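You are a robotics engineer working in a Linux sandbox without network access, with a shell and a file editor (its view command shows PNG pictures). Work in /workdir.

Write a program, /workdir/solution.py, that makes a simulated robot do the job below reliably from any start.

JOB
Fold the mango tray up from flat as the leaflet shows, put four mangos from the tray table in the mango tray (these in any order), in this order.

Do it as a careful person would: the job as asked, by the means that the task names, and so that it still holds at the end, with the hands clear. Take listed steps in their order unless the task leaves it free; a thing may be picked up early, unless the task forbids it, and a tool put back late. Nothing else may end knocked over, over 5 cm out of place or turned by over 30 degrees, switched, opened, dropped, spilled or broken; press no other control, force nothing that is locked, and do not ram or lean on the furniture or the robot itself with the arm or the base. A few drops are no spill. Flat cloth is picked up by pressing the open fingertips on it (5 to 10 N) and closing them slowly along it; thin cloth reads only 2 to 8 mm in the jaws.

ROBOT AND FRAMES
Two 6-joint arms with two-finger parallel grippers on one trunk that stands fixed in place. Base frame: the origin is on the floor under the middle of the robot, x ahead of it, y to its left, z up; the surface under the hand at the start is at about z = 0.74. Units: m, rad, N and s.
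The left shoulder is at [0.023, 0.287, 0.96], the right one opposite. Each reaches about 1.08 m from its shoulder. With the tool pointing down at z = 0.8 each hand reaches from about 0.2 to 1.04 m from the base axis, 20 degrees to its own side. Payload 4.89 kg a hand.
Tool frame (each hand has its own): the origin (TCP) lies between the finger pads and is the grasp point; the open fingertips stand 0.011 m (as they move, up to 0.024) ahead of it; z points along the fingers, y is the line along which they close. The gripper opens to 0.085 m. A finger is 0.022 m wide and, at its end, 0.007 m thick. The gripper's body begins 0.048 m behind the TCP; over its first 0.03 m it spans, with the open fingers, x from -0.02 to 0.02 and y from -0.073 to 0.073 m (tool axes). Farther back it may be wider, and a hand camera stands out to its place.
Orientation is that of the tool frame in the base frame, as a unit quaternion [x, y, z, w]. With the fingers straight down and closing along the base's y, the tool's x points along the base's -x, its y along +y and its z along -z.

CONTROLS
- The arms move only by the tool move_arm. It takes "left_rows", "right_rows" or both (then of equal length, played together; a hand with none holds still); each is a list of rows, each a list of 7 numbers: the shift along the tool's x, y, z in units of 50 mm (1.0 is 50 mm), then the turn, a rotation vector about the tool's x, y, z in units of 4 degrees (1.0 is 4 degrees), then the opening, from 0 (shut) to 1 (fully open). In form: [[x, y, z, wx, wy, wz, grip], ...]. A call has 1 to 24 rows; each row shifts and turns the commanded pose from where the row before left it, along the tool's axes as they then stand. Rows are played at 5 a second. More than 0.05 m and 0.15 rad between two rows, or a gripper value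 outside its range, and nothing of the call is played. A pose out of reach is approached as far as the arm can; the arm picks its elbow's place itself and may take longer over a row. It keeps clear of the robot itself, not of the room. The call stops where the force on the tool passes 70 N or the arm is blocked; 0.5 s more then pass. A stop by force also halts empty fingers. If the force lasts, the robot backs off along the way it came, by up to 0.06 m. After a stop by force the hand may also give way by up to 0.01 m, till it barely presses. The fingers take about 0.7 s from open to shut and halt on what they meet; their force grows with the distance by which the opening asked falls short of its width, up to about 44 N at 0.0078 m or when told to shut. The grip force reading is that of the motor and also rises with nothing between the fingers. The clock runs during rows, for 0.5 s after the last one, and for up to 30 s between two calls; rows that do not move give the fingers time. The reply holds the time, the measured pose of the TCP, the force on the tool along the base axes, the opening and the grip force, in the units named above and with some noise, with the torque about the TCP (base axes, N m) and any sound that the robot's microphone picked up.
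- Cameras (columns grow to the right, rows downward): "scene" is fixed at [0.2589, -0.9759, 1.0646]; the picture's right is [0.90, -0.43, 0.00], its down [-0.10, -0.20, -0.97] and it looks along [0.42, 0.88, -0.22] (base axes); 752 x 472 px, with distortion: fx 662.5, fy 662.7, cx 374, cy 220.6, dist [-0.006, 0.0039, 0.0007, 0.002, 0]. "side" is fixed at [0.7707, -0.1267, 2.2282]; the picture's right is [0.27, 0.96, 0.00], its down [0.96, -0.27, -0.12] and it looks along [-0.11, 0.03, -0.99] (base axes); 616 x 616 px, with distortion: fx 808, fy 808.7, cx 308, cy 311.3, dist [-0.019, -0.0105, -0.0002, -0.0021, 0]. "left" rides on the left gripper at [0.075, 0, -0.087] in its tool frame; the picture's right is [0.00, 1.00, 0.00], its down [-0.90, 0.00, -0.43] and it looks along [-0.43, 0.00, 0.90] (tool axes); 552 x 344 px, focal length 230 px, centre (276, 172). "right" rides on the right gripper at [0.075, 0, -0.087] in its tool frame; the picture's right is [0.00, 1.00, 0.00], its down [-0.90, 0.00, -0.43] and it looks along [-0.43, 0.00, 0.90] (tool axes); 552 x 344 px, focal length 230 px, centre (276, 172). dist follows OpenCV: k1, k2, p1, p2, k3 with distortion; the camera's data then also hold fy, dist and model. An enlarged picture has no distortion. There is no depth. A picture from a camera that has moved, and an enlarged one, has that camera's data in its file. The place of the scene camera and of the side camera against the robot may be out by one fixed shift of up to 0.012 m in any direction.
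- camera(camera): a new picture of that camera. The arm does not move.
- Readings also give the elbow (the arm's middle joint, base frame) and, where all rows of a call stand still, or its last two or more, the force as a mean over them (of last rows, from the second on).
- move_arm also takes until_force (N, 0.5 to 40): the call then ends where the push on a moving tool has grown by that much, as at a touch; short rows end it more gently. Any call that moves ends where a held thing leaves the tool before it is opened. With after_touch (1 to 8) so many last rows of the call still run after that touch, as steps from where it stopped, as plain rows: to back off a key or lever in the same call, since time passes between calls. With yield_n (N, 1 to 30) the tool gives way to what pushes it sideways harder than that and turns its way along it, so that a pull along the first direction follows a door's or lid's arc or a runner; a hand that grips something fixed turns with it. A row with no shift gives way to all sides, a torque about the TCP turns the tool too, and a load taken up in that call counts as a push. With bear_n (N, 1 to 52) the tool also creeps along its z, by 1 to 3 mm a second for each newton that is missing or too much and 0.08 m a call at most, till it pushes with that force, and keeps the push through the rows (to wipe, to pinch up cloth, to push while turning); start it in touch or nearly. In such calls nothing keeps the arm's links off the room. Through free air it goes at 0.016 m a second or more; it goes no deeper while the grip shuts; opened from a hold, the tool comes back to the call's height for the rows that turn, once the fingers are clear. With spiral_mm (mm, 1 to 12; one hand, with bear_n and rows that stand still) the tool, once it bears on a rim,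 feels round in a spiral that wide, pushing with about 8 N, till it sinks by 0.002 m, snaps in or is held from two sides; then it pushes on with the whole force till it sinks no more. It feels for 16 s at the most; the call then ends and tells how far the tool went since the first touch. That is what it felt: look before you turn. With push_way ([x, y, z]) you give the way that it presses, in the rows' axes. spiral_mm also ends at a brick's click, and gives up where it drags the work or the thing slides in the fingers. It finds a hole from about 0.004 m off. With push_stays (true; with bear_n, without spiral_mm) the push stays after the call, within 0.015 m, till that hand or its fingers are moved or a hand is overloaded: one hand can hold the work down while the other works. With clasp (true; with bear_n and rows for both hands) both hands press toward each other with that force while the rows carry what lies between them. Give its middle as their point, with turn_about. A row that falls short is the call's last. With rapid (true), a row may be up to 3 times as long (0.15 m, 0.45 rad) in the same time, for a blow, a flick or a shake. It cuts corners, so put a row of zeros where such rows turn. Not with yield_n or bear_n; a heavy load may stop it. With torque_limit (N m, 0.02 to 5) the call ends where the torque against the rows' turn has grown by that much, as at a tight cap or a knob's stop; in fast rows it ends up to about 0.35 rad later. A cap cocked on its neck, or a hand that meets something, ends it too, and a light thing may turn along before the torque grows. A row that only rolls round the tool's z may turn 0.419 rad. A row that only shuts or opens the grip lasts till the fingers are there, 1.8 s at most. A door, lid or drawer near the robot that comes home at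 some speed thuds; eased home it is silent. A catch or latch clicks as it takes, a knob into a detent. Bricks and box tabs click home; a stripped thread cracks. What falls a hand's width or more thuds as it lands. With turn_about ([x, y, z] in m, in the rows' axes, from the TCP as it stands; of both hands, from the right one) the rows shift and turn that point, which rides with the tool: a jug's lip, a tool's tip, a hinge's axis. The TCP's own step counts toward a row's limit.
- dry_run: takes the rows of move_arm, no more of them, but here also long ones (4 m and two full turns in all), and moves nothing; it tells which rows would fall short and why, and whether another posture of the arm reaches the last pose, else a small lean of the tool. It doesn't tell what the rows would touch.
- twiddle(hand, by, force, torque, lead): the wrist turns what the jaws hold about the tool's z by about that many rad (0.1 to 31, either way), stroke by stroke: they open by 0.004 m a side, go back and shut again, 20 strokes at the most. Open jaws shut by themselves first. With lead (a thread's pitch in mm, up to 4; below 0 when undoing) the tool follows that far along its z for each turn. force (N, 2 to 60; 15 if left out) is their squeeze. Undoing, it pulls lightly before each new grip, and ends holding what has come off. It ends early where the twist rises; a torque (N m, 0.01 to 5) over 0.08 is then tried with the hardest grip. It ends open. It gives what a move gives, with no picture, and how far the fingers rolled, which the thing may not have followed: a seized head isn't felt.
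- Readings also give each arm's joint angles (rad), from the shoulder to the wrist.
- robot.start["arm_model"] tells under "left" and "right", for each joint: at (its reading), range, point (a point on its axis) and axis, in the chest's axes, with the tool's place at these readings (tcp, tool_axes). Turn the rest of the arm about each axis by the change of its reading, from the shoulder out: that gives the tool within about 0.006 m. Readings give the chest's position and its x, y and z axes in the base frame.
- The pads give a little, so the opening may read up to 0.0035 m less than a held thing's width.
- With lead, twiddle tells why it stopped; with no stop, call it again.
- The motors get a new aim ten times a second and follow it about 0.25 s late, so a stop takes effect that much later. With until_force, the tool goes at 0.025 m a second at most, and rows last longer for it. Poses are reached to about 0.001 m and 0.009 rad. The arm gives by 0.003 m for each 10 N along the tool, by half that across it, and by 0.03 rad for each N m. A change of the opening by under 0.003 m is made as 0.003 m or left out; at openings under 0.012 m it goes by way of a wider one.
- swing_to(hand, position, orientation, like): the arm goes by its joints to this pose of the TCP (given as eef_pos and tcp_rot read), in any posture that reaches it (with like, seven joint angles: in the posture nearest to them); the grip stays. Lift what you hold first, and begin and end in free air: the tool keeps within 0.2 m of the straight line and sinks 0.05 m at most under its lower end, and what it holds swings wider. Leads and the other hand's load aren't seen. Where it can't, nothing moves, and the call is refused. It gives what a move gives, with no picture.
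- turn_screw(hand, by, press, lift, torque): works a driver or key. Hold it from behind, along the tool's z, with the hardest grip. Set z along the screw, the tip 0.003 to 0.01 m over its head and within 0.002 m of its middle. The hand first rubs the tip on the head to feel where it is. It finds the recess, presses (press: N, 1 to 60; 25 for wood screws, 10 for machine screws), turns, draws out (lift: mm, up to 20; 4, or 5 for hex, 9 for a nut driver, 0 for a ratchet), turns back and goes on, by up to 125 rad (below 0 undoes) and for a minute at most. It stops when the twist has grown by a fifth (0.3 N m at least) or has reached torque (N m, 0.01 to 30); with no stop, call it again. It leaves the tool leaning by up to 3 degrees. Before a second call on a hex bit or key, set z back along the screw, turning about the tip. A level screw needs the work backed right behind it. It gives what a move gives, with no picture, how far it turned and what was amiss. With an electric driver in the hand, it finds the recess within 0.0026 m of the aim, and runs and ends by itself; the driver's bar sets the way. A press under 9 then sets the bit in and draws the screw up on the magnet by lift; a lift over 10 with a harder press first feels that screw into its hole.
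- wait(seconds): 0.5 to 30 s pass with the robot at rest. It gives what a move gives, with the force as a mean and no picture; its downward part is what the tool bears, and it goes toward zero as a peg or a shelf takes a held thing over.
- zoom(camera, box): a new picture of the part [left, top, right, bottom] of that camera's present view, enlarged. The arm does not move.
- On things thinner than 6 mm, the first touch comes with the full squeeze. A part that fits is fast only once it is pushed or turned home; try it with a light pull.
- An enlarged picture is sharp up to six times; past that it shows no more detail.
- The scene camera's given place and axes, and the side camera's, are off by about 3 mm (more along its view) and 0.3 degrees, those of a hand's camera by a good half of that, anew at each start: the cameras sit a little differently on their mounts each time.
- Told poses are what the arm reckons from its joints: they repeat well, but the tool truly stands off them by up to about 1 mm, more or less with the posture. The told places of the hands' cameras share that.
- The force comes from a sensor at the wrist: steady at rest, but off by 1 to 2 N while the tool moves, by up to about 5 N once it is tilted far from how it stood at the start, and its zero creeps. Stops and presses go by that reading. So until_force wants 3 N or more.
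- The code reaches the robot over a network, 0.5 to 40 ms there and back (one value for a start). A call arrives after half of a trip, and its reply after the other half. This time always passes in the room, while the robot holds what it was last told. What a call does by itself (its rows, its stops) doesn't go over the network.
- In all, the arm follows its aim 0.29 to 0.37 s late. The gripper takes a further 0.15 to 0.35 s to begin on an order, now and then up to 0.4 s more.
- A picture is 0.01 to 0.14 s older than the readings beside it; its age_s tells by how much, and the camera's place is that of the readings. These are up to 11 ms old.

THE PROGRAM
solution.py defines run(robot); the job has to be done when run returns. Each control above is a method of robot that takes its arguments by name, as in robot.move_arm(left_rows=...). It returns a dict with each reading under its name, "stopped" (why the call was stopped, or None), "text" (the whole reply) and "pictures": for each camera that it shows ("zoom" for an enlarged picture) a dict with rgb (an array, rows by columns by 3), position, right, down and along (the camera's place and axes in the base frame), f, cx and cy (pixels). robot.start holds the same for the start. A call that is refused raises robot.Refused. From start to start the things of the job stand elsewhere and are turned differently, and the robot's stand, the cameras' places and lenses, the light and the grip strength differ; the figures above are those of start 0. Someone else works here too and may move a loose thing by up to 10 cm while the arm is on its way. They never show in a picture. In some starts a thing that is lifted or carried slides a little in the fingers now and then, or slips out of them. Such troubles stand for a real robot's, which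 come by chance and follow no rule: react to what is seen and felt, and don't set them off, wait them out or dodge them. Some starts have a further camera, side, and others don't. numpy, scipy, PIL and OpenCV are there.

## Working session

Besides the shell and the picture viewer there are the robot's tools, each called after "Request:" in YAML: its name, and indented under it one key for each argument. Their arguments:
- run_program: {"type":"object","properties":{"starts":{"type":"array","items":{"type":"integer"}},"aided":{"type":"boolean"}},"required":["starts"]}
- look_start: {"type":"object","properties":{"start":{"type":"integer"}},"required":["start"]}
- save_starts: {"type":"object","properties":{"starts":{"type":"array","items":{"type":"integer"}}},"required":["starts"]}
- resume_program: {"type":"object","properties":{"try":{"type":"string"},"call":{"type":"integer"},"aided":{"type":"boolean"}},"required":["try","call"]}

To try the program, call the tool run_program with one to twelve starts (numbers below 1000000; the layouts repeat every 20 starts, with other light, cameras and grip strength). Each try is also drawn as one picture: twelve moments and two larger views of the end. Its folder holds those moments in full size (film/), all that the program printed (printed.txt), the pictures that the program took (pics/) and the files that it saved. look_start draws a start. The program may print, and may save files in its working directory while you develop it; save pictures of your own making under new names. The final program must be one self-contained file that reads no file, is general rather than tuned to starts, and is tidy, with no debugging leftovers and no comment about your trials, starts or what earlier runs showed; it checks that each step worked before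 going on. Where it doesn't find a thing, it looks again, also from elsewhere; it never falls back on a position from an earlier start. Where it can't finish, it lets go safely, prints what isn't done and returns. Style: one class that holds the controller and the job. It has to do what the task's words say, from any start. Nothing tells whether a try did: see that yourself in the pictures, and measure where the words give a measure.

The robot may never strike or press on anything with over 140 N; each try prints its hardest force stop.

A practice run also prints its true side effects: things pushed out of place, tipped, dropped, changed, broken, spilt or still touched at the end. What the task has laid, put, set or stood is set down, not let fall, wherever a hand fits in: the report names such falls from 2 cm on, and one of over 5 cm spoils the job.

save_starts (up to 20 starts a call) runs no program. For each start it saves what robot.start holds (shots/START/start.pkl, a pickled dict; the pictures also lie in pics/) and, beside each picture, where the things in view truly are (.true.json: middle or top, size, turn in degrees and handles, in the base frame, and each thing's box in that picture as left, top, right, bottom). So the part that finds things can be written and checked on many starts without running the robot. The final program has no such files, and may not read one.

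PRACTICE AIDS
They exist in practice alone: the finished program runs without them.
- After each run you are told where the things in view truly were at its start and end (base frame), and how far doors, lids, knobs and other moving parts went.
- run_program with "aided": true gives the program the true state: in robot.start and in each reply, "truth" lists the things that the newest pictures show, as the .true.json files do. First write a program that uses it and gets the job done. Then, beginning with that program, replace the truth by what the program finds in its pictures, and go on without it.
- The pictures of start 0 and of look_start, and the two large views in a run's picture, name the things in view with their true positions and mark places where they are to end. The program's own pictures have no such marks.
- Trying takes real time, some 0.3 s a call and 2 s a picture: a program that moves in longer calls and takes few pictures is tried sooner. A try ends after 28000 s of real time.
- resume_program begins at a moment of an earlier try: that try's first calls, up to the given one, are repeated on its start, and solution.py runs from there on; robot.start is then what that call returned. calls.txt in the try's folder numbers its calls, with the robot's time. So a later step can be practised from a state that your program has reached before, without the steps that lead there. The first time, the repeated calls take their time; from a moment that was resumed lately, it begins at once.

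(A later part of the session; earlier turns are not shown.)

View /workdir/runs/042_start214/film.png

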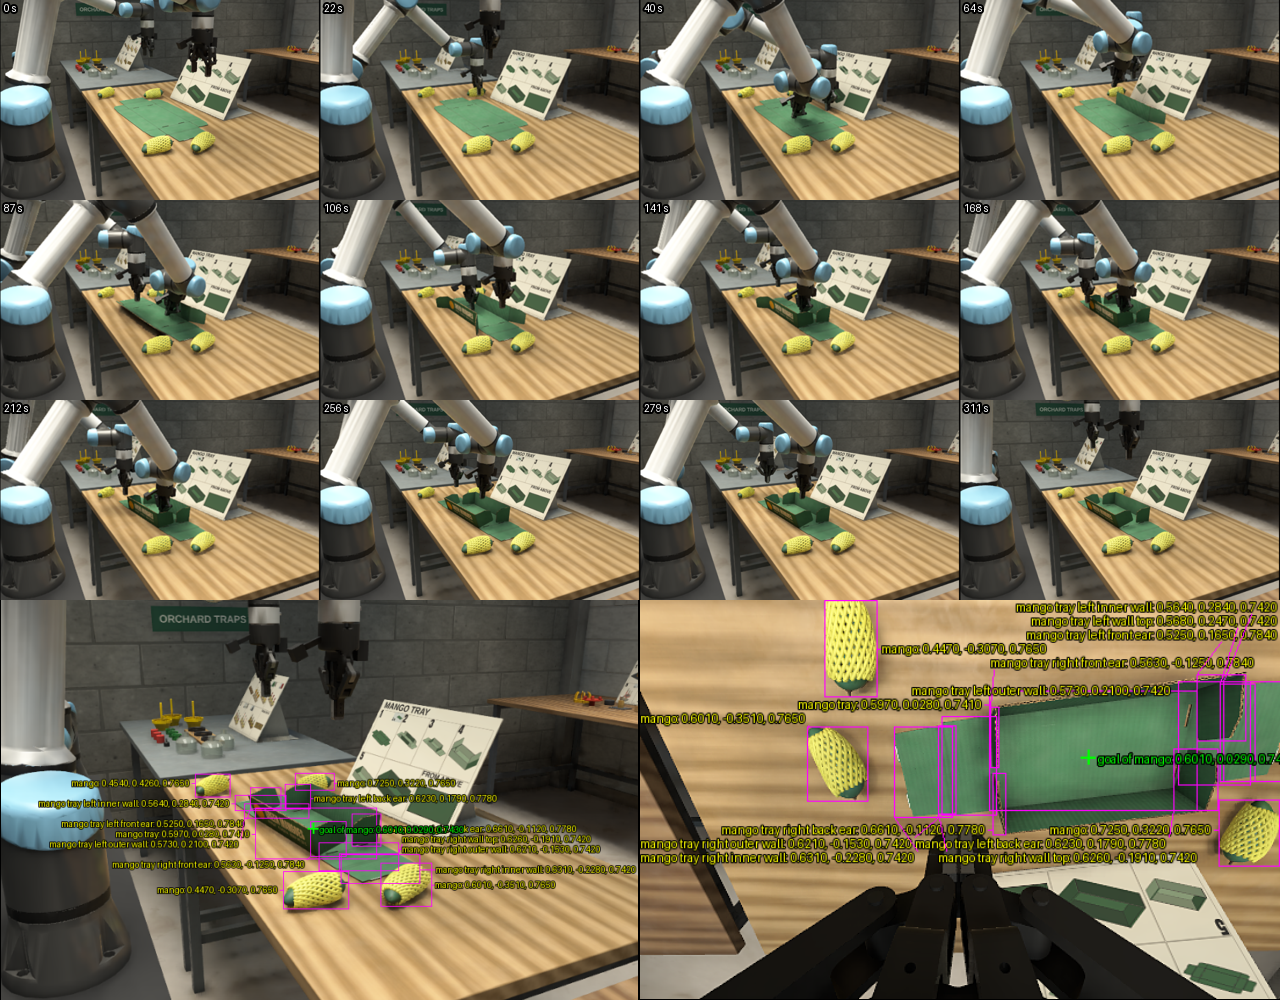

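```bash
cd /workdir && wc -l dev/job.py && sed -n 1,330p dev/job.py
```

```text
895 dev/job.py
"""Fold the flat mango tray up and lay four mangos in it.

Tray axes: the origin is on the table under the middle of the floor, x runs across the
tray away from the robot, y along it to the left, z up. "side" (+1 back, -1 front) names
a long wall and "end" (+1 left, -1 right) an end wall. Lengths are in m, angles in degrees.
"""
import cv2
import numpy as np
from scipy.optimize import minimize
from scipy.spatial.transform import Rotation

X, Y, Z = np.eye(3)
HAND = {1: "left", -1: "right"}

# The blank, measured between its creases.
CARD = 0.003
WALL_X, WALL_HEIGHT = 0.0765, 0.0685
EAR_Y = 0.1448
EAR_OUTLINE = ((0.003, 0), (0.0667, 0), (0.063, 0.048), (0.0505, 0.072), (0.004, 0.072))
END_Y, FLAP_TIP = 0.1474, 0.2905
END_PANELS = ((0.0696, 0.077, 0.077), (0.0065, 0.074, 0.0735), (0.067, 0.0735, 0.0705))
END_MIDDLE, INSIDE_Y = 0.1442, 0.139

# The mangos.
MANGOS = 4
MANGO_RADIUS, MANGO_CORE, MANGO_Z = 0.03, 0.028, 0.026
NET_AREA = 0.005
LOOSE_GAP, HOLD_GAP = 0.0625, 0.0505
SLOT = 0.083

# The hands.
FULL_GAP = 0.085
FINGER_HALF, FINGER_THICK = 0.011, 0.007
TIP_AHEAD = ((0, 0.021, 0.043, 0.064, 0.075, 0.085), (0.0236, 0.0239, 0.022, 0.0179, 0.0148, 0.0109))
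STIFFNESS = 2800.0
HOVER, CARRY = 0.095, 0.11
TRIES = 5

# The arms: shoulder to wrist when stretched, and the offsets of the three wrist joints.
ARM_LENGTH, WRIST_ASIDE, WRIST_AHEAD, WRIST_BEHIND = 0.817, 0.127, 0.1, 0.242

# The inner fingertip's path at an end wall as (y, z, lean, gap, tilt). The shut fingers go under the
# flap and raise it. Then the jaws fork it: the inner finger rolls the inner wall over and down, while
# the outer one keeps the outer wall upright. The tilt brings the palm's edge over the wall's top.
RAISE_PATH = ((0.288, 0.011, 5, 0, 0), (0.27, 0.035, 15, 0, 0), (0.248, 0.056, 25, 0, 0), (0.228, 0.078, 28, 0, 0))
ROLL_PATH = ((0.205, 0.094, 40, 0.072, 0), (0.165, 0.098, 42, 0.072, 0), (0.124, 0.1, 42, 0.07, 0),
             (0.105, 0.0925, 32, 0.061, 0), (0.1004, 0.078, 20, 0.056, 8), (0.1013, 0.063, 10, 0.05, 16),
             (0.1062, 0.0485, 0, 0.044, 24), (0.1157, 0.034, 0, 0.0345, 24), (0.118, 0.02, 0, 0.032, 24))


class MangoTrayJob:
    """A step that goes wrong raises RuntimeError; the hands then withdraw, look and try again."""

    def __init__(self, robot):
        self.robot = robot
        self.readings = robot.start
        self.aim = {hand: (*self.measured(hand), 1.0) for hand in HAND.values()}
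        self.zero = {}
        self.clicks = {1: 0, -1: 0}
        self.end_in_work = 1
        self.holder = self.carrier = None
        self.origin, self.yaw = np.array([0.6, 0.0, 0.74]), 0.0
        self.table_felt = False
        self.shape = {("wall", side): 0 for side in HAND}
        self.shape.update({("ear", side, end): 0 for side in HAND for end in HAND})
        self.shape.update({("end", end): (0, 0, 0) for end in HAND})
        self.views = []

    # ------------------------------------------------------------------ frames and poses

    @staticmethod
    def turn(axis, degrees):
        return Rotation.from_rotvec(axis * np.radians(degrees)).as_matrix()

    @staticmethod
    def polar(radius, degrees):
        return radius * np.cos(np.radians(degrees)), radius * np.sin(np.radians(degrees))

    @property
    def axes(self):
        return self.turn(Z, self.yaw)

    def in_tray(self, points):
        return (points - self.origin) @ self.axes

    def pose(self, x, y, z, lean=0.0, gap=0.0, roll=0.0, tilt=0.0):
        """Tool pose with the fingertips' middle at a tray point.

        At roll 0 the jaws close along y and the camera is on the robot's side; lean tips
        the gripper's body toward +y, tilt toward +x.
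        """
        tool = self.axes @ self.turn(X, -lean) @ self.turn(Y, tilt) @ self.turn(Z, roll) @ np.diag([-1.0, 1.0, -1.0])
        tips = self.origin + self.axes @ np.array([x, y, z])
        return tips - tool[:, 2] * np.interp(gap, *TIP_AHEAD), tool, gap / FULL_GAP

    def measured(self, hand):
        return (np.array(self.readings[f"{hand}_eef_pos"]),
                Rotation.from_quat(self.readings[f"{hand}_tcp_rot"]).as_matrix())

    def gap(self, hand):
        return self.readings[f"{hand}_finger_gap"]

    def tips(self, hand):
        position, tool = self.measured(hand)
        return self.in_tray(position + tool[:, 2] * np.interp(self.gap(hand), *TIP_AHEAD))

    def force(self, hand):
        """Force on the tool in tray axes, counted from the last tare."""
        return (np.array(self.readings[f"{hand}_contact_force"]) - self.zero.get(hand, 0.0)) @ self.axes

    def tare(self, *hands):
        for hand in hands:
            self.zero[hand] = np.array(self.readings[f"{hand}_contact_force"])

    def shifted(self, hand, shift=(0, 0, 0), gap=None):
        position, tool, grip = self.aim[hand]
        return position + self.axes @ np.asarray(shift, float), tool, grip if gap is None else gap / FULL_GAP

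    def slack(self, hand, pose):
        """How much farther the arm could stretch in a pose."""
        position, tool, _ = pose
        shoulder = np.add(self.robot.start["chest position"], self.robot.start["arm_model"][hand]["point"][0])
        wrist = position - tool[:, 2] * WRIST_BEHIND - shoulder
        aside = np.arcsin(min(1.0, WRIST_ASIDE / np.hypot(*wrist[:2])))
        heading = np.arctan2(wrist[1], wrist[0]) + np.sign(shoulder[1]) * aside
        ahead = np.array([np.cos(heading), np.sin(heading), 0.0])
        pitch = np.arctan2(tool[:, 2] @ ahead, -tool[2, 2])
        return ARM_LENGTH - np.hypot(wrist @ ahead - WRIST_AHEAD * np.cos(pitch), wrist[2] - WRIST_AHEAD * np.sin(pitch))

    def within_reach(self, hand, pose):
        """The pose, tipped about the fingertips toward the shoulder as far as the arm's length demands."""
        position, tool, grip = pose
        ahead = np.interp(grip * FULL_GAP, *TIP_AHEAD)
        tips = position + tool[:, 2] * ahead
        axis = np.cross(tips - self.robot.start["arm_model"][hand]["point"][0], Z)
        for angle in range(1, 36):
            if self.slack(hand, pose) > 0.01:
                break
            tipped = self.turn(axis / np.linalg.norm(axis), angle) @ tool
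            pose = (tips - tipped[:, 2] * ahead, tipped, grip)
        return pose

    # ------------------------------------------------------------------ motion

    def listen(self, reply):
        for line in reply.get("text", "").splitlines():
            if line.startswith("heard"):
                self.clicks[self.end_in_work] += line.count("click")
        return reply

    def resync(self):
        self.aim = {hand: (*self.measured(hand), aim[2]) for hand, aim in self.aim.items()}

    def rows(self, hand, path, step):
        rows = []
        for pose in path:
            target, goal_tool, grip = self.within_reach(hand, pose)
            position, tool, _ = self.aim[hand]
            shift, twist = target - position, Rotation.from_matrix(tool.T @ goal_tool).as_rotvec()
            count = max(1, int(np.ceil(max(np.linalg.norm(shift) / step, np.linalg.norm(twist) / 0.145))))
            for _ in range(count):
                row = (*(tool.T @ shift / count / 0.05), *(np.degrees(twist / count) / 4), np.clip(grip, 0, 1))
                rows.append([float(value) for value in row])
                tool = tool @ Rotation.from_rotvec(twist / count).as_matrix()
            self.aim[hand] = (target, goal_tool, grip)
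        return rows

    def attempt(self, paths, step=0.048, guard=None, rest=0):
        """Run the hands through their poses. Returns why the robot stopped early, or None."""
        rows = {hand: self.rows(hand, path, step) for hand, path in paths.items()}
        count = max(map(len, rows.values())) + rest
        for own in rows.values():
            own += [[0.0] * 6 + own[-1][6:]] * (count - len(own))
        options = {"until_force": guard} if guard else {}
        for first in range(0, count, 24):
            batch = {f"{hand}_rows": own[first:first + 24] for hand, own in rows.items()}
            try:
                self.readings = self.listen(self.robot.move_arm(**batch, **options))
                stopped = self.readings["stopped"]
            except self.robot.Refused as refusal:
                stopped = str(refusal)
            if stopped:
                self.resync()
                return stopped
        return None

    def move(self, paths, **options):
        stopped = self.attempt(paths, **options)
        if stopped:
            raise RuntimeError(stopped)

    def travel(self, paths):
        """Move through free air, come to rest and make sure that the hands got there."""
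        self.move(paths, rest=1)
        for hand in paths:
            position, tool = self.measured(hand)
            miss = np.linalg.norm(position - self.aim[hand][0])
            self.aim[hand] = (position, tool, self.aim[hand][2])
            if miss > 0.015:
                raise RuntimeError(f"the {hand} hand fell short of its aim")

    def grip(self, hand, gap):
        return self.attempt({hand: [self.shifted(hand, gap=gap)]}, rest=2)

    def press(self, wanted, rounds=5, tolerance=2.0):
        """Shift the aims till the tools bear the wanted forces; None leaves an axis alone."""
        for _ in range(rounds):
            paths = {}
            for hand, goal in wanted.items():
                missing = np.nan_to_num(np.array(goal, float) - self.force(hand))
                if np.linalg.norm(missing) > tolerance:
                    paths[hand] = [self.shifted(hand, -0.85 * missing / STIFFNESS)]
            if not paths:
                return
            self.move(paths, step=0.004)

    def withdraw(self):
        """Let go of the card and lift the hands straight up, last the one that pins the floor."""
        for hand in sorted(HAND.values(), key=lambda hand: hand == self.holder):
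            if 0.002 < self.gap(hand) < 0.04:
                self.grip(hand, 0.045)
            self.lift(hand, 0.15)
        self.holder = None

    def lift(self, hand, height):
        for _ in range(3):
            position, tool = self.measured(hand)
            rise = height - self.tips(hand)[2]
            if rise > 0.02:
                self.attempt({hand: [(position + Z * part, tool, self.aim[hand][2]) for part in (0.003, rise)]})

    # ------------------------------------------------------------------ pictures

    def view(self, picture):
        """Sort a picture's pixels. "card" runs from +1 on green card to -1 on bare table."""
        rgb = cv2.GaussianBlur(picture["rgb"].astype(np.float32) / 255, (0, 0), 0.8)
        hue, colour, light = cv2.split(cv2.cvtColor(rgb, cv2.COLOR_RGB2HSV))
        greenness = (rgb[..., 1] - rgb[..., 0]) / (rgb[..., 1] + rgb[..., 0] + 0.01)
        brown = (hue > 15) & (hue < 47) & (colour > 0.26) & (light > 0.2)
        wood_hue, wood_colour, wood_light, wood_green = (
            [np.median(plane[brown]) for plane in (hue, colour, light, greenness)]
            if brown.sum() > 500 else (33, 0.4, 0.6, -0.1))
        yellow = (hue > wood_hue + 13) & (hue < 85) & (colour > 0.42) & (light > 0.15)
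        net = cv2.morphologyEx(yellow.astype(np.uint8), cv2.MORPH_CLOSE, np.ones((7, 7)))
        net = cv2.morphologyEx(net, cv2.MORPH_OPEN, np.ones((5, 5)))
        card = np.clip((greenness - wood_green - 0.13) / 0.09, -1, 1)
        green = (card > 0) & (hue < 175) & (colour > 0.2) & (light > 0.08)
        wood = (card <= 0) & (hue > 12) & (hue < 100) & (colour > 0.66 * wood_colour) & (light > 0.33 * wood_light)
        card = (card * ((green | wood) & (net == 0))).astype(np.float32)
        view = {"eye": np.array(picture["position"]), "net": net, "card": card,
                "axes": np.array([picture["right"], picture["down"], picture["along"]]),
                "f": picture["f"], "centre": np.array([picture["cx"], picture["cy"]]) - 0.5}
        for finger in self.fingers():
            if np.all((finger - view["eye"]) @ view["axes"][2] > 0.02):
                cv2.fillConvexPoly(card, cv2.convexHull(np.rint(self.project(view, finger)).astype(np.int32)), 0)
        return view

    def fingers(self):
        """The corners of a box round each finger pad."""
        for hand in HAND.values():
            position, tool = self.measured(hand)
            half, ahead = self.gap(hand) / 2, np.interp(self.gap(hand), *TIP_AHEAD)
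            for side in HAND:
                yield position + np.array([(x, side * y, z) for x in (-0.013, 0.013) for y in (half - 0.002, half + 0.01)
                                           for z in (ahead + 0.002, ahead - 0.045)]) @ tool.T

    def look(self, *hands):
        self.views = [self.view(self.listen(self.robot.camera(camera=hand))["pictures"][hand])
                      for hand in hands or HAND.values()]

    @staticmethod
    def project(view, points):
        local = (points - view["eye"]) @ view["axes"].T
        return view["centre"] + view["f"] * local[..., :2] / np.maximum(local[..., 2:], 0.01)

    def card_at(self, view, points):
        column, row = np.moveaxis(np.rint(self.project(view, points)).astype(int) + 1, -1, 0)
        padded = np.pad(view["card"], 1)
        return padded[np.clip(row, 0, padded.shape[0] - 1), np.clip(column, 0, padded.shape[1] - 1)]

    # ------------------------------------------------------------------ finding the tray

    def panels(self, shape):
        """Outlines of the tray's panels in tray axes, for given crease angles."""
        middle = Z * CARD / 2
        outlines = [[middle + X * x * WALL_X + Y * y * END_Y for x, y in ((1, 1), (1, -1), (-1, -1), (-1, 1))]]
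        for side in HAND:
            cos, sin = self.polar(1, shape["wall", side])
            foot, up, inward = middle + X * side * WALL_X, X * side * cos + Z * sin, Z * cos - X * side * sin
            outlines.append([foot + up * h * WALL_HEIGHT + Y * y * EAR_Y
                             for h, y in ((0, 1), (1, 1), (1, -1), (0, -1))])
            for end in HAND:
                cos, sin = self.polar(1, shape["ear", side, end])
                outlines.append([foot + Y * end * (EAR_Y + r * cos) + inward * r * sin + up * h
                                 for h, r in EAR_OUTLINE])
        for end in HAND:
            near = middle + Y * end * END_Y
            for (length, wide, narrow), angle in zip(END_PANELS, np.cumsum(shape["end", end])):
                out, up = self.polar(length, angle)
                far = near + Y * end * out + Z * up
                outlines.append([near - X * wide, near + X * wide, far + X * narrow, far - X * narrow])
                near = far
        return [np.array(outline) for outline in outlines]

    def faces(self, view, shape):
        """The panels' faces that are turned toward a camera."""
        eye, faces = self.in_tray(view["eye"]), []
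        for outline in self.panels(shape):
            normal = np.cross(outline[1] - outline[0], outline[2] - outline[1])
            normal *= np.sign(normal @ (eye - outline[0])) / np.linalg.norm(normal)
            faces.append(outline + normal * CARD / 2)
        return faces

    def silhouette(self, view, faces, origin, yaw):
        """The share of each pixel that the tray covers."""
        height, width = view["card"].shape
        mask, axes = np.zeros((2 * height, 2 * width), np.uint8), self.turn(Z, yaw)
        for face in faces:
            corners = 2 * self.project(view, origin + face @ axes.T) + 0.5
            cv2.fillConvexPoly(mask, np.rint(16 * corners).astype(np.int32), 255, shift=4)
        return cv2.resize(mask, (width, height), interpolation=cv2.INTER_AREA).astype(np.float32) / 255

    def agreement(self, faces, origin, yaw):
        """Green covered less table covered, if the tray stood there."""
        return sum(float(np.vdot(self.silhouette(view, own, origin, yaw), view["card"]))
                   for view, own in zip(self.views, faces))

    def fit_tray(self):
        """Refine the tray's place. Returns whether it then matches the pictures."""
        faces = [self.faces(view, self.shape) for view in self.views]
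```

```bash
cd /workdir && sed -n 330,640p dev/job.py
```

```text
        faces = [self.faces(view, self.shape) for view in self.views]
        for reach in (0.012, 0.003):
            axes = self.axes

            def place(change):
                return self.origin + axes[:, :2] @ change[:2], self.yaw + 250 * change[2]

            simplex = np.vstack([np.zeros(3), reach * np.eye(3)])
            best = minimize(lambda change: -self.agreement(faces, *place(change)), np.zeros(3), method="Nelder-Mead",
                            options={"initial_simplex": simplex, "xatol": 3e-4, "fatol": np.inf, "maxfev": 120})
            self.origin, self.yaw = place(best.x)
        return self.misfit(faces) < 0.2

    def misfit(self, faces):
        """The share of wrong pixels in bands just inside and just outside the tray's outline."""
        right = wrong = 0
        for view, own in zip(self.views, faces):
            mask = (self.silhouette(view, own, self.origin, self.yaw) > 0.5).astype(np.uint8)
            depth = cv2.distanceTransform(mask, cv2.DIST_L2, 3) - cv2.distanceTransform(1 - mask, cv2.DIST_L2, 3)
            height = view["eye"][2] - self.origin[2]
            beyond = np.abs(depth) * height / view["f"] - (0.003 + 0.01 * height)
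            votes = (np.sign(depth) * view["card"])[(beyond > 0) & (beyond < 0.012)]
            right, wrong = right + (votes > 0.5).sum(), wrong + (votes < -0.5).sum()
        return 2 * wrong / (right + wrong) if right > 1000 else 1.0

    def search_tray(self, reach, swing):
        """Try a grid of places and turns round the present estimate and refine the best."""
        points = []
        for outline in self.panels(self.shape):
            first, second = outline[1] - outline[0], outline[-1] - outline[0]
            shares = [(np.arange(count) + 0.5) / count
                      for count in (round(np.linalg.norm(edge) / 0.022) for edge in (first, second))]
            points += [outline[0] + a * first + b * second for a in shares[0] for b in shares[1]]
        steps = np.arange(-reach, reach + 0.001, 0.015)
        origins = self.origin + np.array([(x, y, 0) for x in steps for y in steps])
        yaws = self.yaw + np.arange(-swing, swing + 1, 6)
        scores = [sum(self.card_at(view, origins[:, None] + np.array(points) @ self.turn(Z, yaw).T).sum(axis=1)
                      for view in self.views) for yaw in yaws]
        turn, place = np.unravel_index(np.argmax(scores), np.shape(scores))
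        self.origin, self.yaw = origins[place], yaws[turn]
        return self.fit_tray()

    def overview(self, x, y, spread=0.2):
        """Look down with both hands, from either side of a place on the table."""
        tool = np.diag([-1.0, 1.0, -1.0])
        self.attempt({hand: [(np.array([np.clip(x, 0.38, 0.74), y + end * spread, self.origin[2] + 0.32]), tool, 0.0)]
                      for end, hand in HAND.items()}, rest=1)
        self.resync()
        self.look()

    def survey(self, stages=({},)):
        """Find the tray from above. Returns which of the given stages it has reached."""
        origin, yaw = self.origin, self.yaw
        for dx, dy in ((0, 0), (-0.12, 0.08), (0.12, -0.08)):
            self.overview(origin[0] - 0.04 + dx, origin[1] + dy)
            for reach in (0, 0.15, 0.33):
                self.origin, self.yaw = origin, yaw
                if reach:
                    self.search_tray(reach, 48)
                start, fits = (self.origin, self.yaw), []
                for stage, angles in enumerate(stages):
                    self.origin, self.yaw = start
                    self.shape.update(angles)
                    if self.fit_tray():
                        faces = [self.faces(view, self.shape) for view in self.views]
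                        fits.append((self.agreement(faces, self.origin, self.yaw), stage, self.origin, self.yaw))
                if fits:
                    _, stage, self.origin, self.yaw = max(fits)
                    self.shape.update(stages[stage])
                    return stage
        self.origin, self.yaw = origin, yaw
        raise RuntimeError("the tray is not to be seen")

    def confirm_tray(self):
        """Look once more from close by, in case the tray has been moved."""
        origin, yaw = self.origin, self.yaw
        self.look()
        if not self.fit_tray() or np.linalg.norm(self.origin - origin) > 0.01 or abs(self.yaw - yaw) > 3:
            self.origin, self.yaw = origin, yaw
            raise RuntimeError("the tray is not where it was")

    # ------------------------------------------------------------------ finding mangos

    def mangos_in(self, view):
        """Mangos by their yellow nets: place and heading in tray axes, and how much is seen."""
        count, labels = cv2.connectedComponents(view["net"])
        found = []
        for label in range(1, count):
            pixels = np.argwhere(labels == label)[:, ::-1]
            rays = np.column_stack([(pixels - view["centre"]) / view["f"], np.ones(len(pixels))]) @ view["axes"]
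            if len(pixels) < 60 or rays[:, 2].max() > -0.1:
                continue
            depths = (self.origin[2] + MANGO_Z - view["eye"][2]) / rays[:, 2]
            areas = (depths / view["f"]) ** 2 / np.linalg.norm(rays, axis=1)
            points = self.in_tray(view["eye"] + rays * depths[:, None])
            pieces = max(1, int(areas.sum() / NET_AREA + 0.45))
            order = np.argsort(points @ np.linalg.eigh(np.cov(points.T, aweights=areas))[1][:, -1])
            piece = np.minimum(np.cumsum(areas[order]) / areas.sum() * pieces, pieces - 0.5).astype(int)
            for own in (order[piece == index] for index in range(pieces)):
                centre = np.average(points[own], axis=0, weights=areas[own])
                sight = centre - self.in_tray(view["eye"])
                across = points[own] - np.outer(points[own] @ sight, sight) / (sight @ sight)
                axis = np.linalg.eigh(np.cov(across.T, aweights=areas[own]))[1][:, -1]
                axis = axis - sight * axis[2] / sight[2]
                heading = (np.degrees(np.arctan2(axis[1], axis[0])) + self.yaw + 90) % 180 - 90 - self.yaw
                if areas[own].sum() > 0.25 * NET_AREA and np.linalg.norm(centre) < 0.7:
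                    found.append({"at": centre[:2], "heading": heading, "seen": areas[own].sum() / NET_AREA,
                                  "range": np.linalg.norm(sight)})
        return found

    def mangos(self):
        """Each mango in the latest pictures once, from the view that shows it best."""
        found = []
        sightings = [mango for view in self.views for mango in self.mangos_in(view)]
        for mango in sorted(sightings, key=lambda mango: mango["range"] + max(0, 0.8 - mango["seen"])):
            if all(np.linalg.norm(mango["at"] - other["at"]) > 0.042 for other in found):
                found.append(mango)
        return found

    @staticmethod
    def is_packed(mango):
        return abs(mango["at"][0]) < WALL_X and abs(mango["at"][1]) < INSIDE_Y and abs(mango["heading"]) < 40

    def core(self, at, heading):
        """Points along a mango's axis; its body lies within MANGO_RADIUS of them."""
        return at + np.outer(np.linspace(-1, 1, 5), self.polar(MANGO_CORE, heading))

    # ------------------------------------------------------------------ handling mangos

    def detour(self, start, goal, height, **options):
        """A path between tray points that keeps on the robot's side of the leaflet."""
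        ahead = np.array(self.polar(1, -self.yaw))
        corners = [point - ahead * max(0.0, point @ ahead - 0.07) for point in (np.asarray(start), np.asarray(goal))]
        return [self.pose(*point, height, **options)
                for point, corner in ((corners[0], start), (corners[1], goal))
                if np.linalg.norm(point - corner) > 0.03 and np.linalg.norm(np.subtract(goal, start)) > 0.15]

    def pick(self, mango):
        """Grip a mango across its middle and lift it. Returns the hand and its heading."""
        hand = HAND[1 if mango["at"] @ self.polar(1, 90 - self.yaw) > 0 else -1]
        for _ in range(4):
            over = self.pose(*mango["at"], 0.15, gap=FULL_GAP, roll=mango["heading"])
            self.travel({hand: self.detour(self.tips(hand)[:2], mango["at"], 0.25, gap=FULL_GAP) + [over]})
            self.look(hand)
            loose = [other for other in self.mangos() if not self.is_packed(other)]
            nearest = min(loose, key=lambda other: np.linalg.norm(other["at"] - mango["at"]), default=None)
            if nearest is None or np.linalg.norm(nearest["at"] - mango["at"]) > 0.16:
                raise RuntimeError("a mango is not where it was")
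            settled = np.linalg.norm(nearest["at"] - mango["at"]) < 0.02 and nearest["seen"] > 0.75
            mango = nearest
            if settled:
                break
        else:
            raise RuntimeError("a mango cannot be seen whole")
        above, around = (self.pose(*mango["at"], z, gap=0.08, roll=mango["heading"]) for z in (0.068, 0.021))
        self.move({hand: [above]})
        self.move({hand: [around]}, guard=6)
        for gap in (LOOSE_GAP, HOLD_GAP):
            self.grip(hand, gap)
        self.carrier = hand
        if not self.holds(hand):
            self.carrier = None
            self.grip(hand, FULL_GAP)
            raise RuntimeError("the jaws closed on nothing")
        self.move({hand: [self.shifted(hand, Z * 0.01), self.shifted(hand, Z * (CARRY - self.tips(hand)[2]))]}, step=0.03)
        return hand, mango["heading"]

    def holds(self, hand):
        return hand == self.carrier and self.readings[f"{hand}_gripper_force"] > 3

    def carry(self, hand, at, **options):
        grip, gap = self.aim[hand][2], self.gap(hand)
        path = self.detour(self.tips(hand)[:2], at, CARRY, gap=gap, roll=options.get("roll", 0))
        path.append(self.pose(*at, CARRY, gap=gap, **options))
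        self.travel({hand: [(position, tool, grip) for position, tool, _ in path]})
        if not self.holds(hand):
            raise RuntimeError("a mango slipped out of the jaws")

    def set_down(self, hand, at, floor, lean=0.0, roll=0.0):
        """Lower the held mango till it bears, open a little and draw the fingers out."""
        grip, gap = self.aim[hand][2], self.gap(hand)
        x, y = at[0], at[1] - 0.008 * np.sin(np.radians(lean))
        above, below = (self.pose(x, y, floor + z, lean, gap, roll)[:2] + (grip,) for z in (0.085, 0.008))
        self.move({hand: [above]})
        self.attempt({hand: [below]}, guard=5)
        if self.holds(hand) and self.tips(hand)[2] > floor + 0.034:
            self.move({hand: [self.shifted(hand, Z * (CARRY - self.tips(hand)[2]))]})
            raise RuntimeError("a mango met something on its way down")
        self.grip(hand, LOOSE_GAP)
        self.carrier = None
        position, tool, grip = self.aim[hand]
        self.attempt({hand: [(position - tool[:, 2] * back, tool, grip) for back in (0.015, 0.03, 0.05, 0.11)]})

    def clearance(self, at, heading):
        """Room between a mango and all that the card and the fingers still have to sweep."""
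        boxes = [(WALL_X + WALL_HEIGHT + 0.003, 0.219), (0.18, 0.03)]
        core = self.core(at, heading)
        if self.shape["end", 1 if at[1] > 0 else -1][0] < 90:
            boxes += [(WALL_X, FLAP_TIP + 0.005), (0.016, FLAP_TIP + 0.032)]
        return min(np.linalg.norm(np.maximum(np.abs(core) - box, 0), axis=1).min() for box in boxes) - MANGO_RADIUS

    def free_spot(self, mango):
        """The nearest place for a mango where there is bare table all round."""
        steps = np.arange(-0.22, 0.221, 0.01)
        shifts = sorted(((x, y) for x in steps for y in steps), key=lambda shift: np.hypot(*shift))
        ring = np.array([self.polar(radius, angle) for radius in (0.03, 0.06) for angle in range(0, 360, 30)])
        for at in mango["at"] + np.array(shifts):
            if self.clearance(at, mango["heading"]) < 0.025:
                continue
            spots = (self.core(at, mango["heading"])[:, None] + ring).reshape(-1, 2)
            points = self.origin + spots @ self.axes[:, :2].T
            bare = np.any([self.card_at(view, points) < -0.5 for view in self.views], axis=0)
            own = np.linalg.norm(spots[:, None] - self.core(mango["at"], mango["heading"]), axis=2).min(axis=1) < 0.045
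            if np.mean(bare | own) > 0.93:
                return at
        raise RuntimeError("there is no free place for a mango that lies in the way")

    def make_room(self):
        """Set aside every mango that lies in the way of the folding."""
        for _ in range(2 * MANGOS):
            blockers = [mango for mango in self.mangos() if self.clearance(mango["at"], mango["heading"]) < 0.002]
            if not blockers:
                return
            spot = self.free_spot(blockers[0])
            hand, heading = self.pick(blockers[0])
            self.carry(hand, spot, roll=heading)
            self.set_down(hand, spot, 0.0, roll=heading)
            self.survey()
        raise RuntimeError("a mango stays in the way")

    def gaps(self, packed):
        """The free stretches along the tray as rows of (low y, high y), from right to left."""
        cores = [self.core(mango["at"], mango["heading"])[:, 1] for mango in packed]
        spans = sorted((core.min() - MANGO_RADIUS, core.max() + MANGO_RADIUS) for core in cores)
        return np.reshape([-INSIDE_Y, *np.ravel(spans), INSIDE_Y], (-1, 2))

    @staticmethod
    def next_slot(gaps, end):
        """Where the next mango goes, as (y, lean): the ends first, leaning clear of the wall."""
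        for near in (end, -end):
            if np.ptp(gaps[-1 if near > 0 else 0]) > SLOT:
                return near * (INSIDE_Y - 0.044), -near * 20.0
        low, high = max(gaps, key=np.ptp)
        if high - low > 0.115:
            return (high - 0.038 if end > 0 else low + 0.038), -end * 10.0
        return (low + high) / 2, 0.0

    def stand_aside(self, end):
        tool = np.diag([-1.0, 1.0, -1.0])
        self.travel({HAND[end]: [(self.origin + np.array([-0.06, end * 0.33, 0.32]), tool, 0.0)]})

    def part_mangos(self, gaps):
        """Put the shut fingers between the packed mangos and roll these toward the ends."""
        index = 1 + np.argmax(np.ptp(gaps[1:-1], axis=1))
        middle = gaps[index].mean()
        end = max(HAND, key=lambda end: self.slack(HAND[end], self.pose(0.0, middle, 0.03)))
        hand = HAND[end]
        self.stand_aside(-end)
        self.travel({hand: [self.pose(0.0, middle, CARRY)]})
        self.confirm_tray()
        self.move({hand: [self.pose(0.0, middle, 0.07)]})
        self.move({hand: [self.pose(0.0, middle, 0.022)]}, guard=8)
        for near, count in ((-1, index), (1, len(gaps) - 1 - index)):
            reach = INSIDE_Y - 2 * MANGO_RADIUS * count - FINGER_THICK - 0.001
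            self.attempt({hand: [self.pose(0.0, near * reach, 0.022)]}, guard=8)
        self.move({hand: [self.pose(0.0, middle, z) for z in (0.03, CARRY)]}, step=0.02)

    def find_loose_mango(self):
        x, y = self.origin[:2]
        for place in (None, (x - 0.2, y, 0.35), (x + 0.1, y, 0.42), (x - 0.04, y, 0.5)):
            if place:
                self.overview(*place)
            loose = [mango for mango in self.mangos() if not self.is_packed(mango)]
            if loose:
                return loose
        raise RuntimeError("no further mango is to be seen")

    def pack_one(self, packed):
        filled = sum(np.sign(mango["at"][1]) for mango in packed)
        mango = min(self.find_loose_mango(),
                    key=lambda mango: np.linalg.norm(mango["at"]) + 0.1 * filled * np.sign(mango["at"][1]))
        end = 1 if mango["at"] @ self.polar(1, 90 - self.yaw) > 0 else -1
        y, lean = self.next_slot(self.gaps(packed), end)
        self.stand_aside(-end)
        hand, _ = self.pick(mango)
        for _ in range(3):
            self.carry(hand, (0.0, y), lean=lean)
            origin, yaw = self.origin, self.yaw
            self.look()
            if not (self.fit_tray() or self.search_tray(0.15, 48)):
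                self.origin, self.yaw = origin, yaw
                raise RuntimeError("the tray is not where it was")
            if np.linalg.norm(self.origin - origin) < 0.01:
                break
        self.set_down(hand, (0.0, y), CARD, lean)

    def put_back(self):
        """Set down on the table whatever mango is still held."""
        for end, hand in HAND.items():
            if self.holds(hand):
                self.move({hand: [self.shifted(hand, Z * (CARRY - self.tips(hand)[2]))]})
                self.carry(hand, (0.0, end * 0.26))
                self.look()
                spot = self.free_spot({"at": np.array([0.0, end * 0.26]), "heading": 0.0})
                self.carry(hand, spot)
                self.set_down(hand, spot, 0.0)

    def recover(self, task, trouble):
        print(f"{task}: {trouble}.")
        for _ in range(TRIES):
            try:
```

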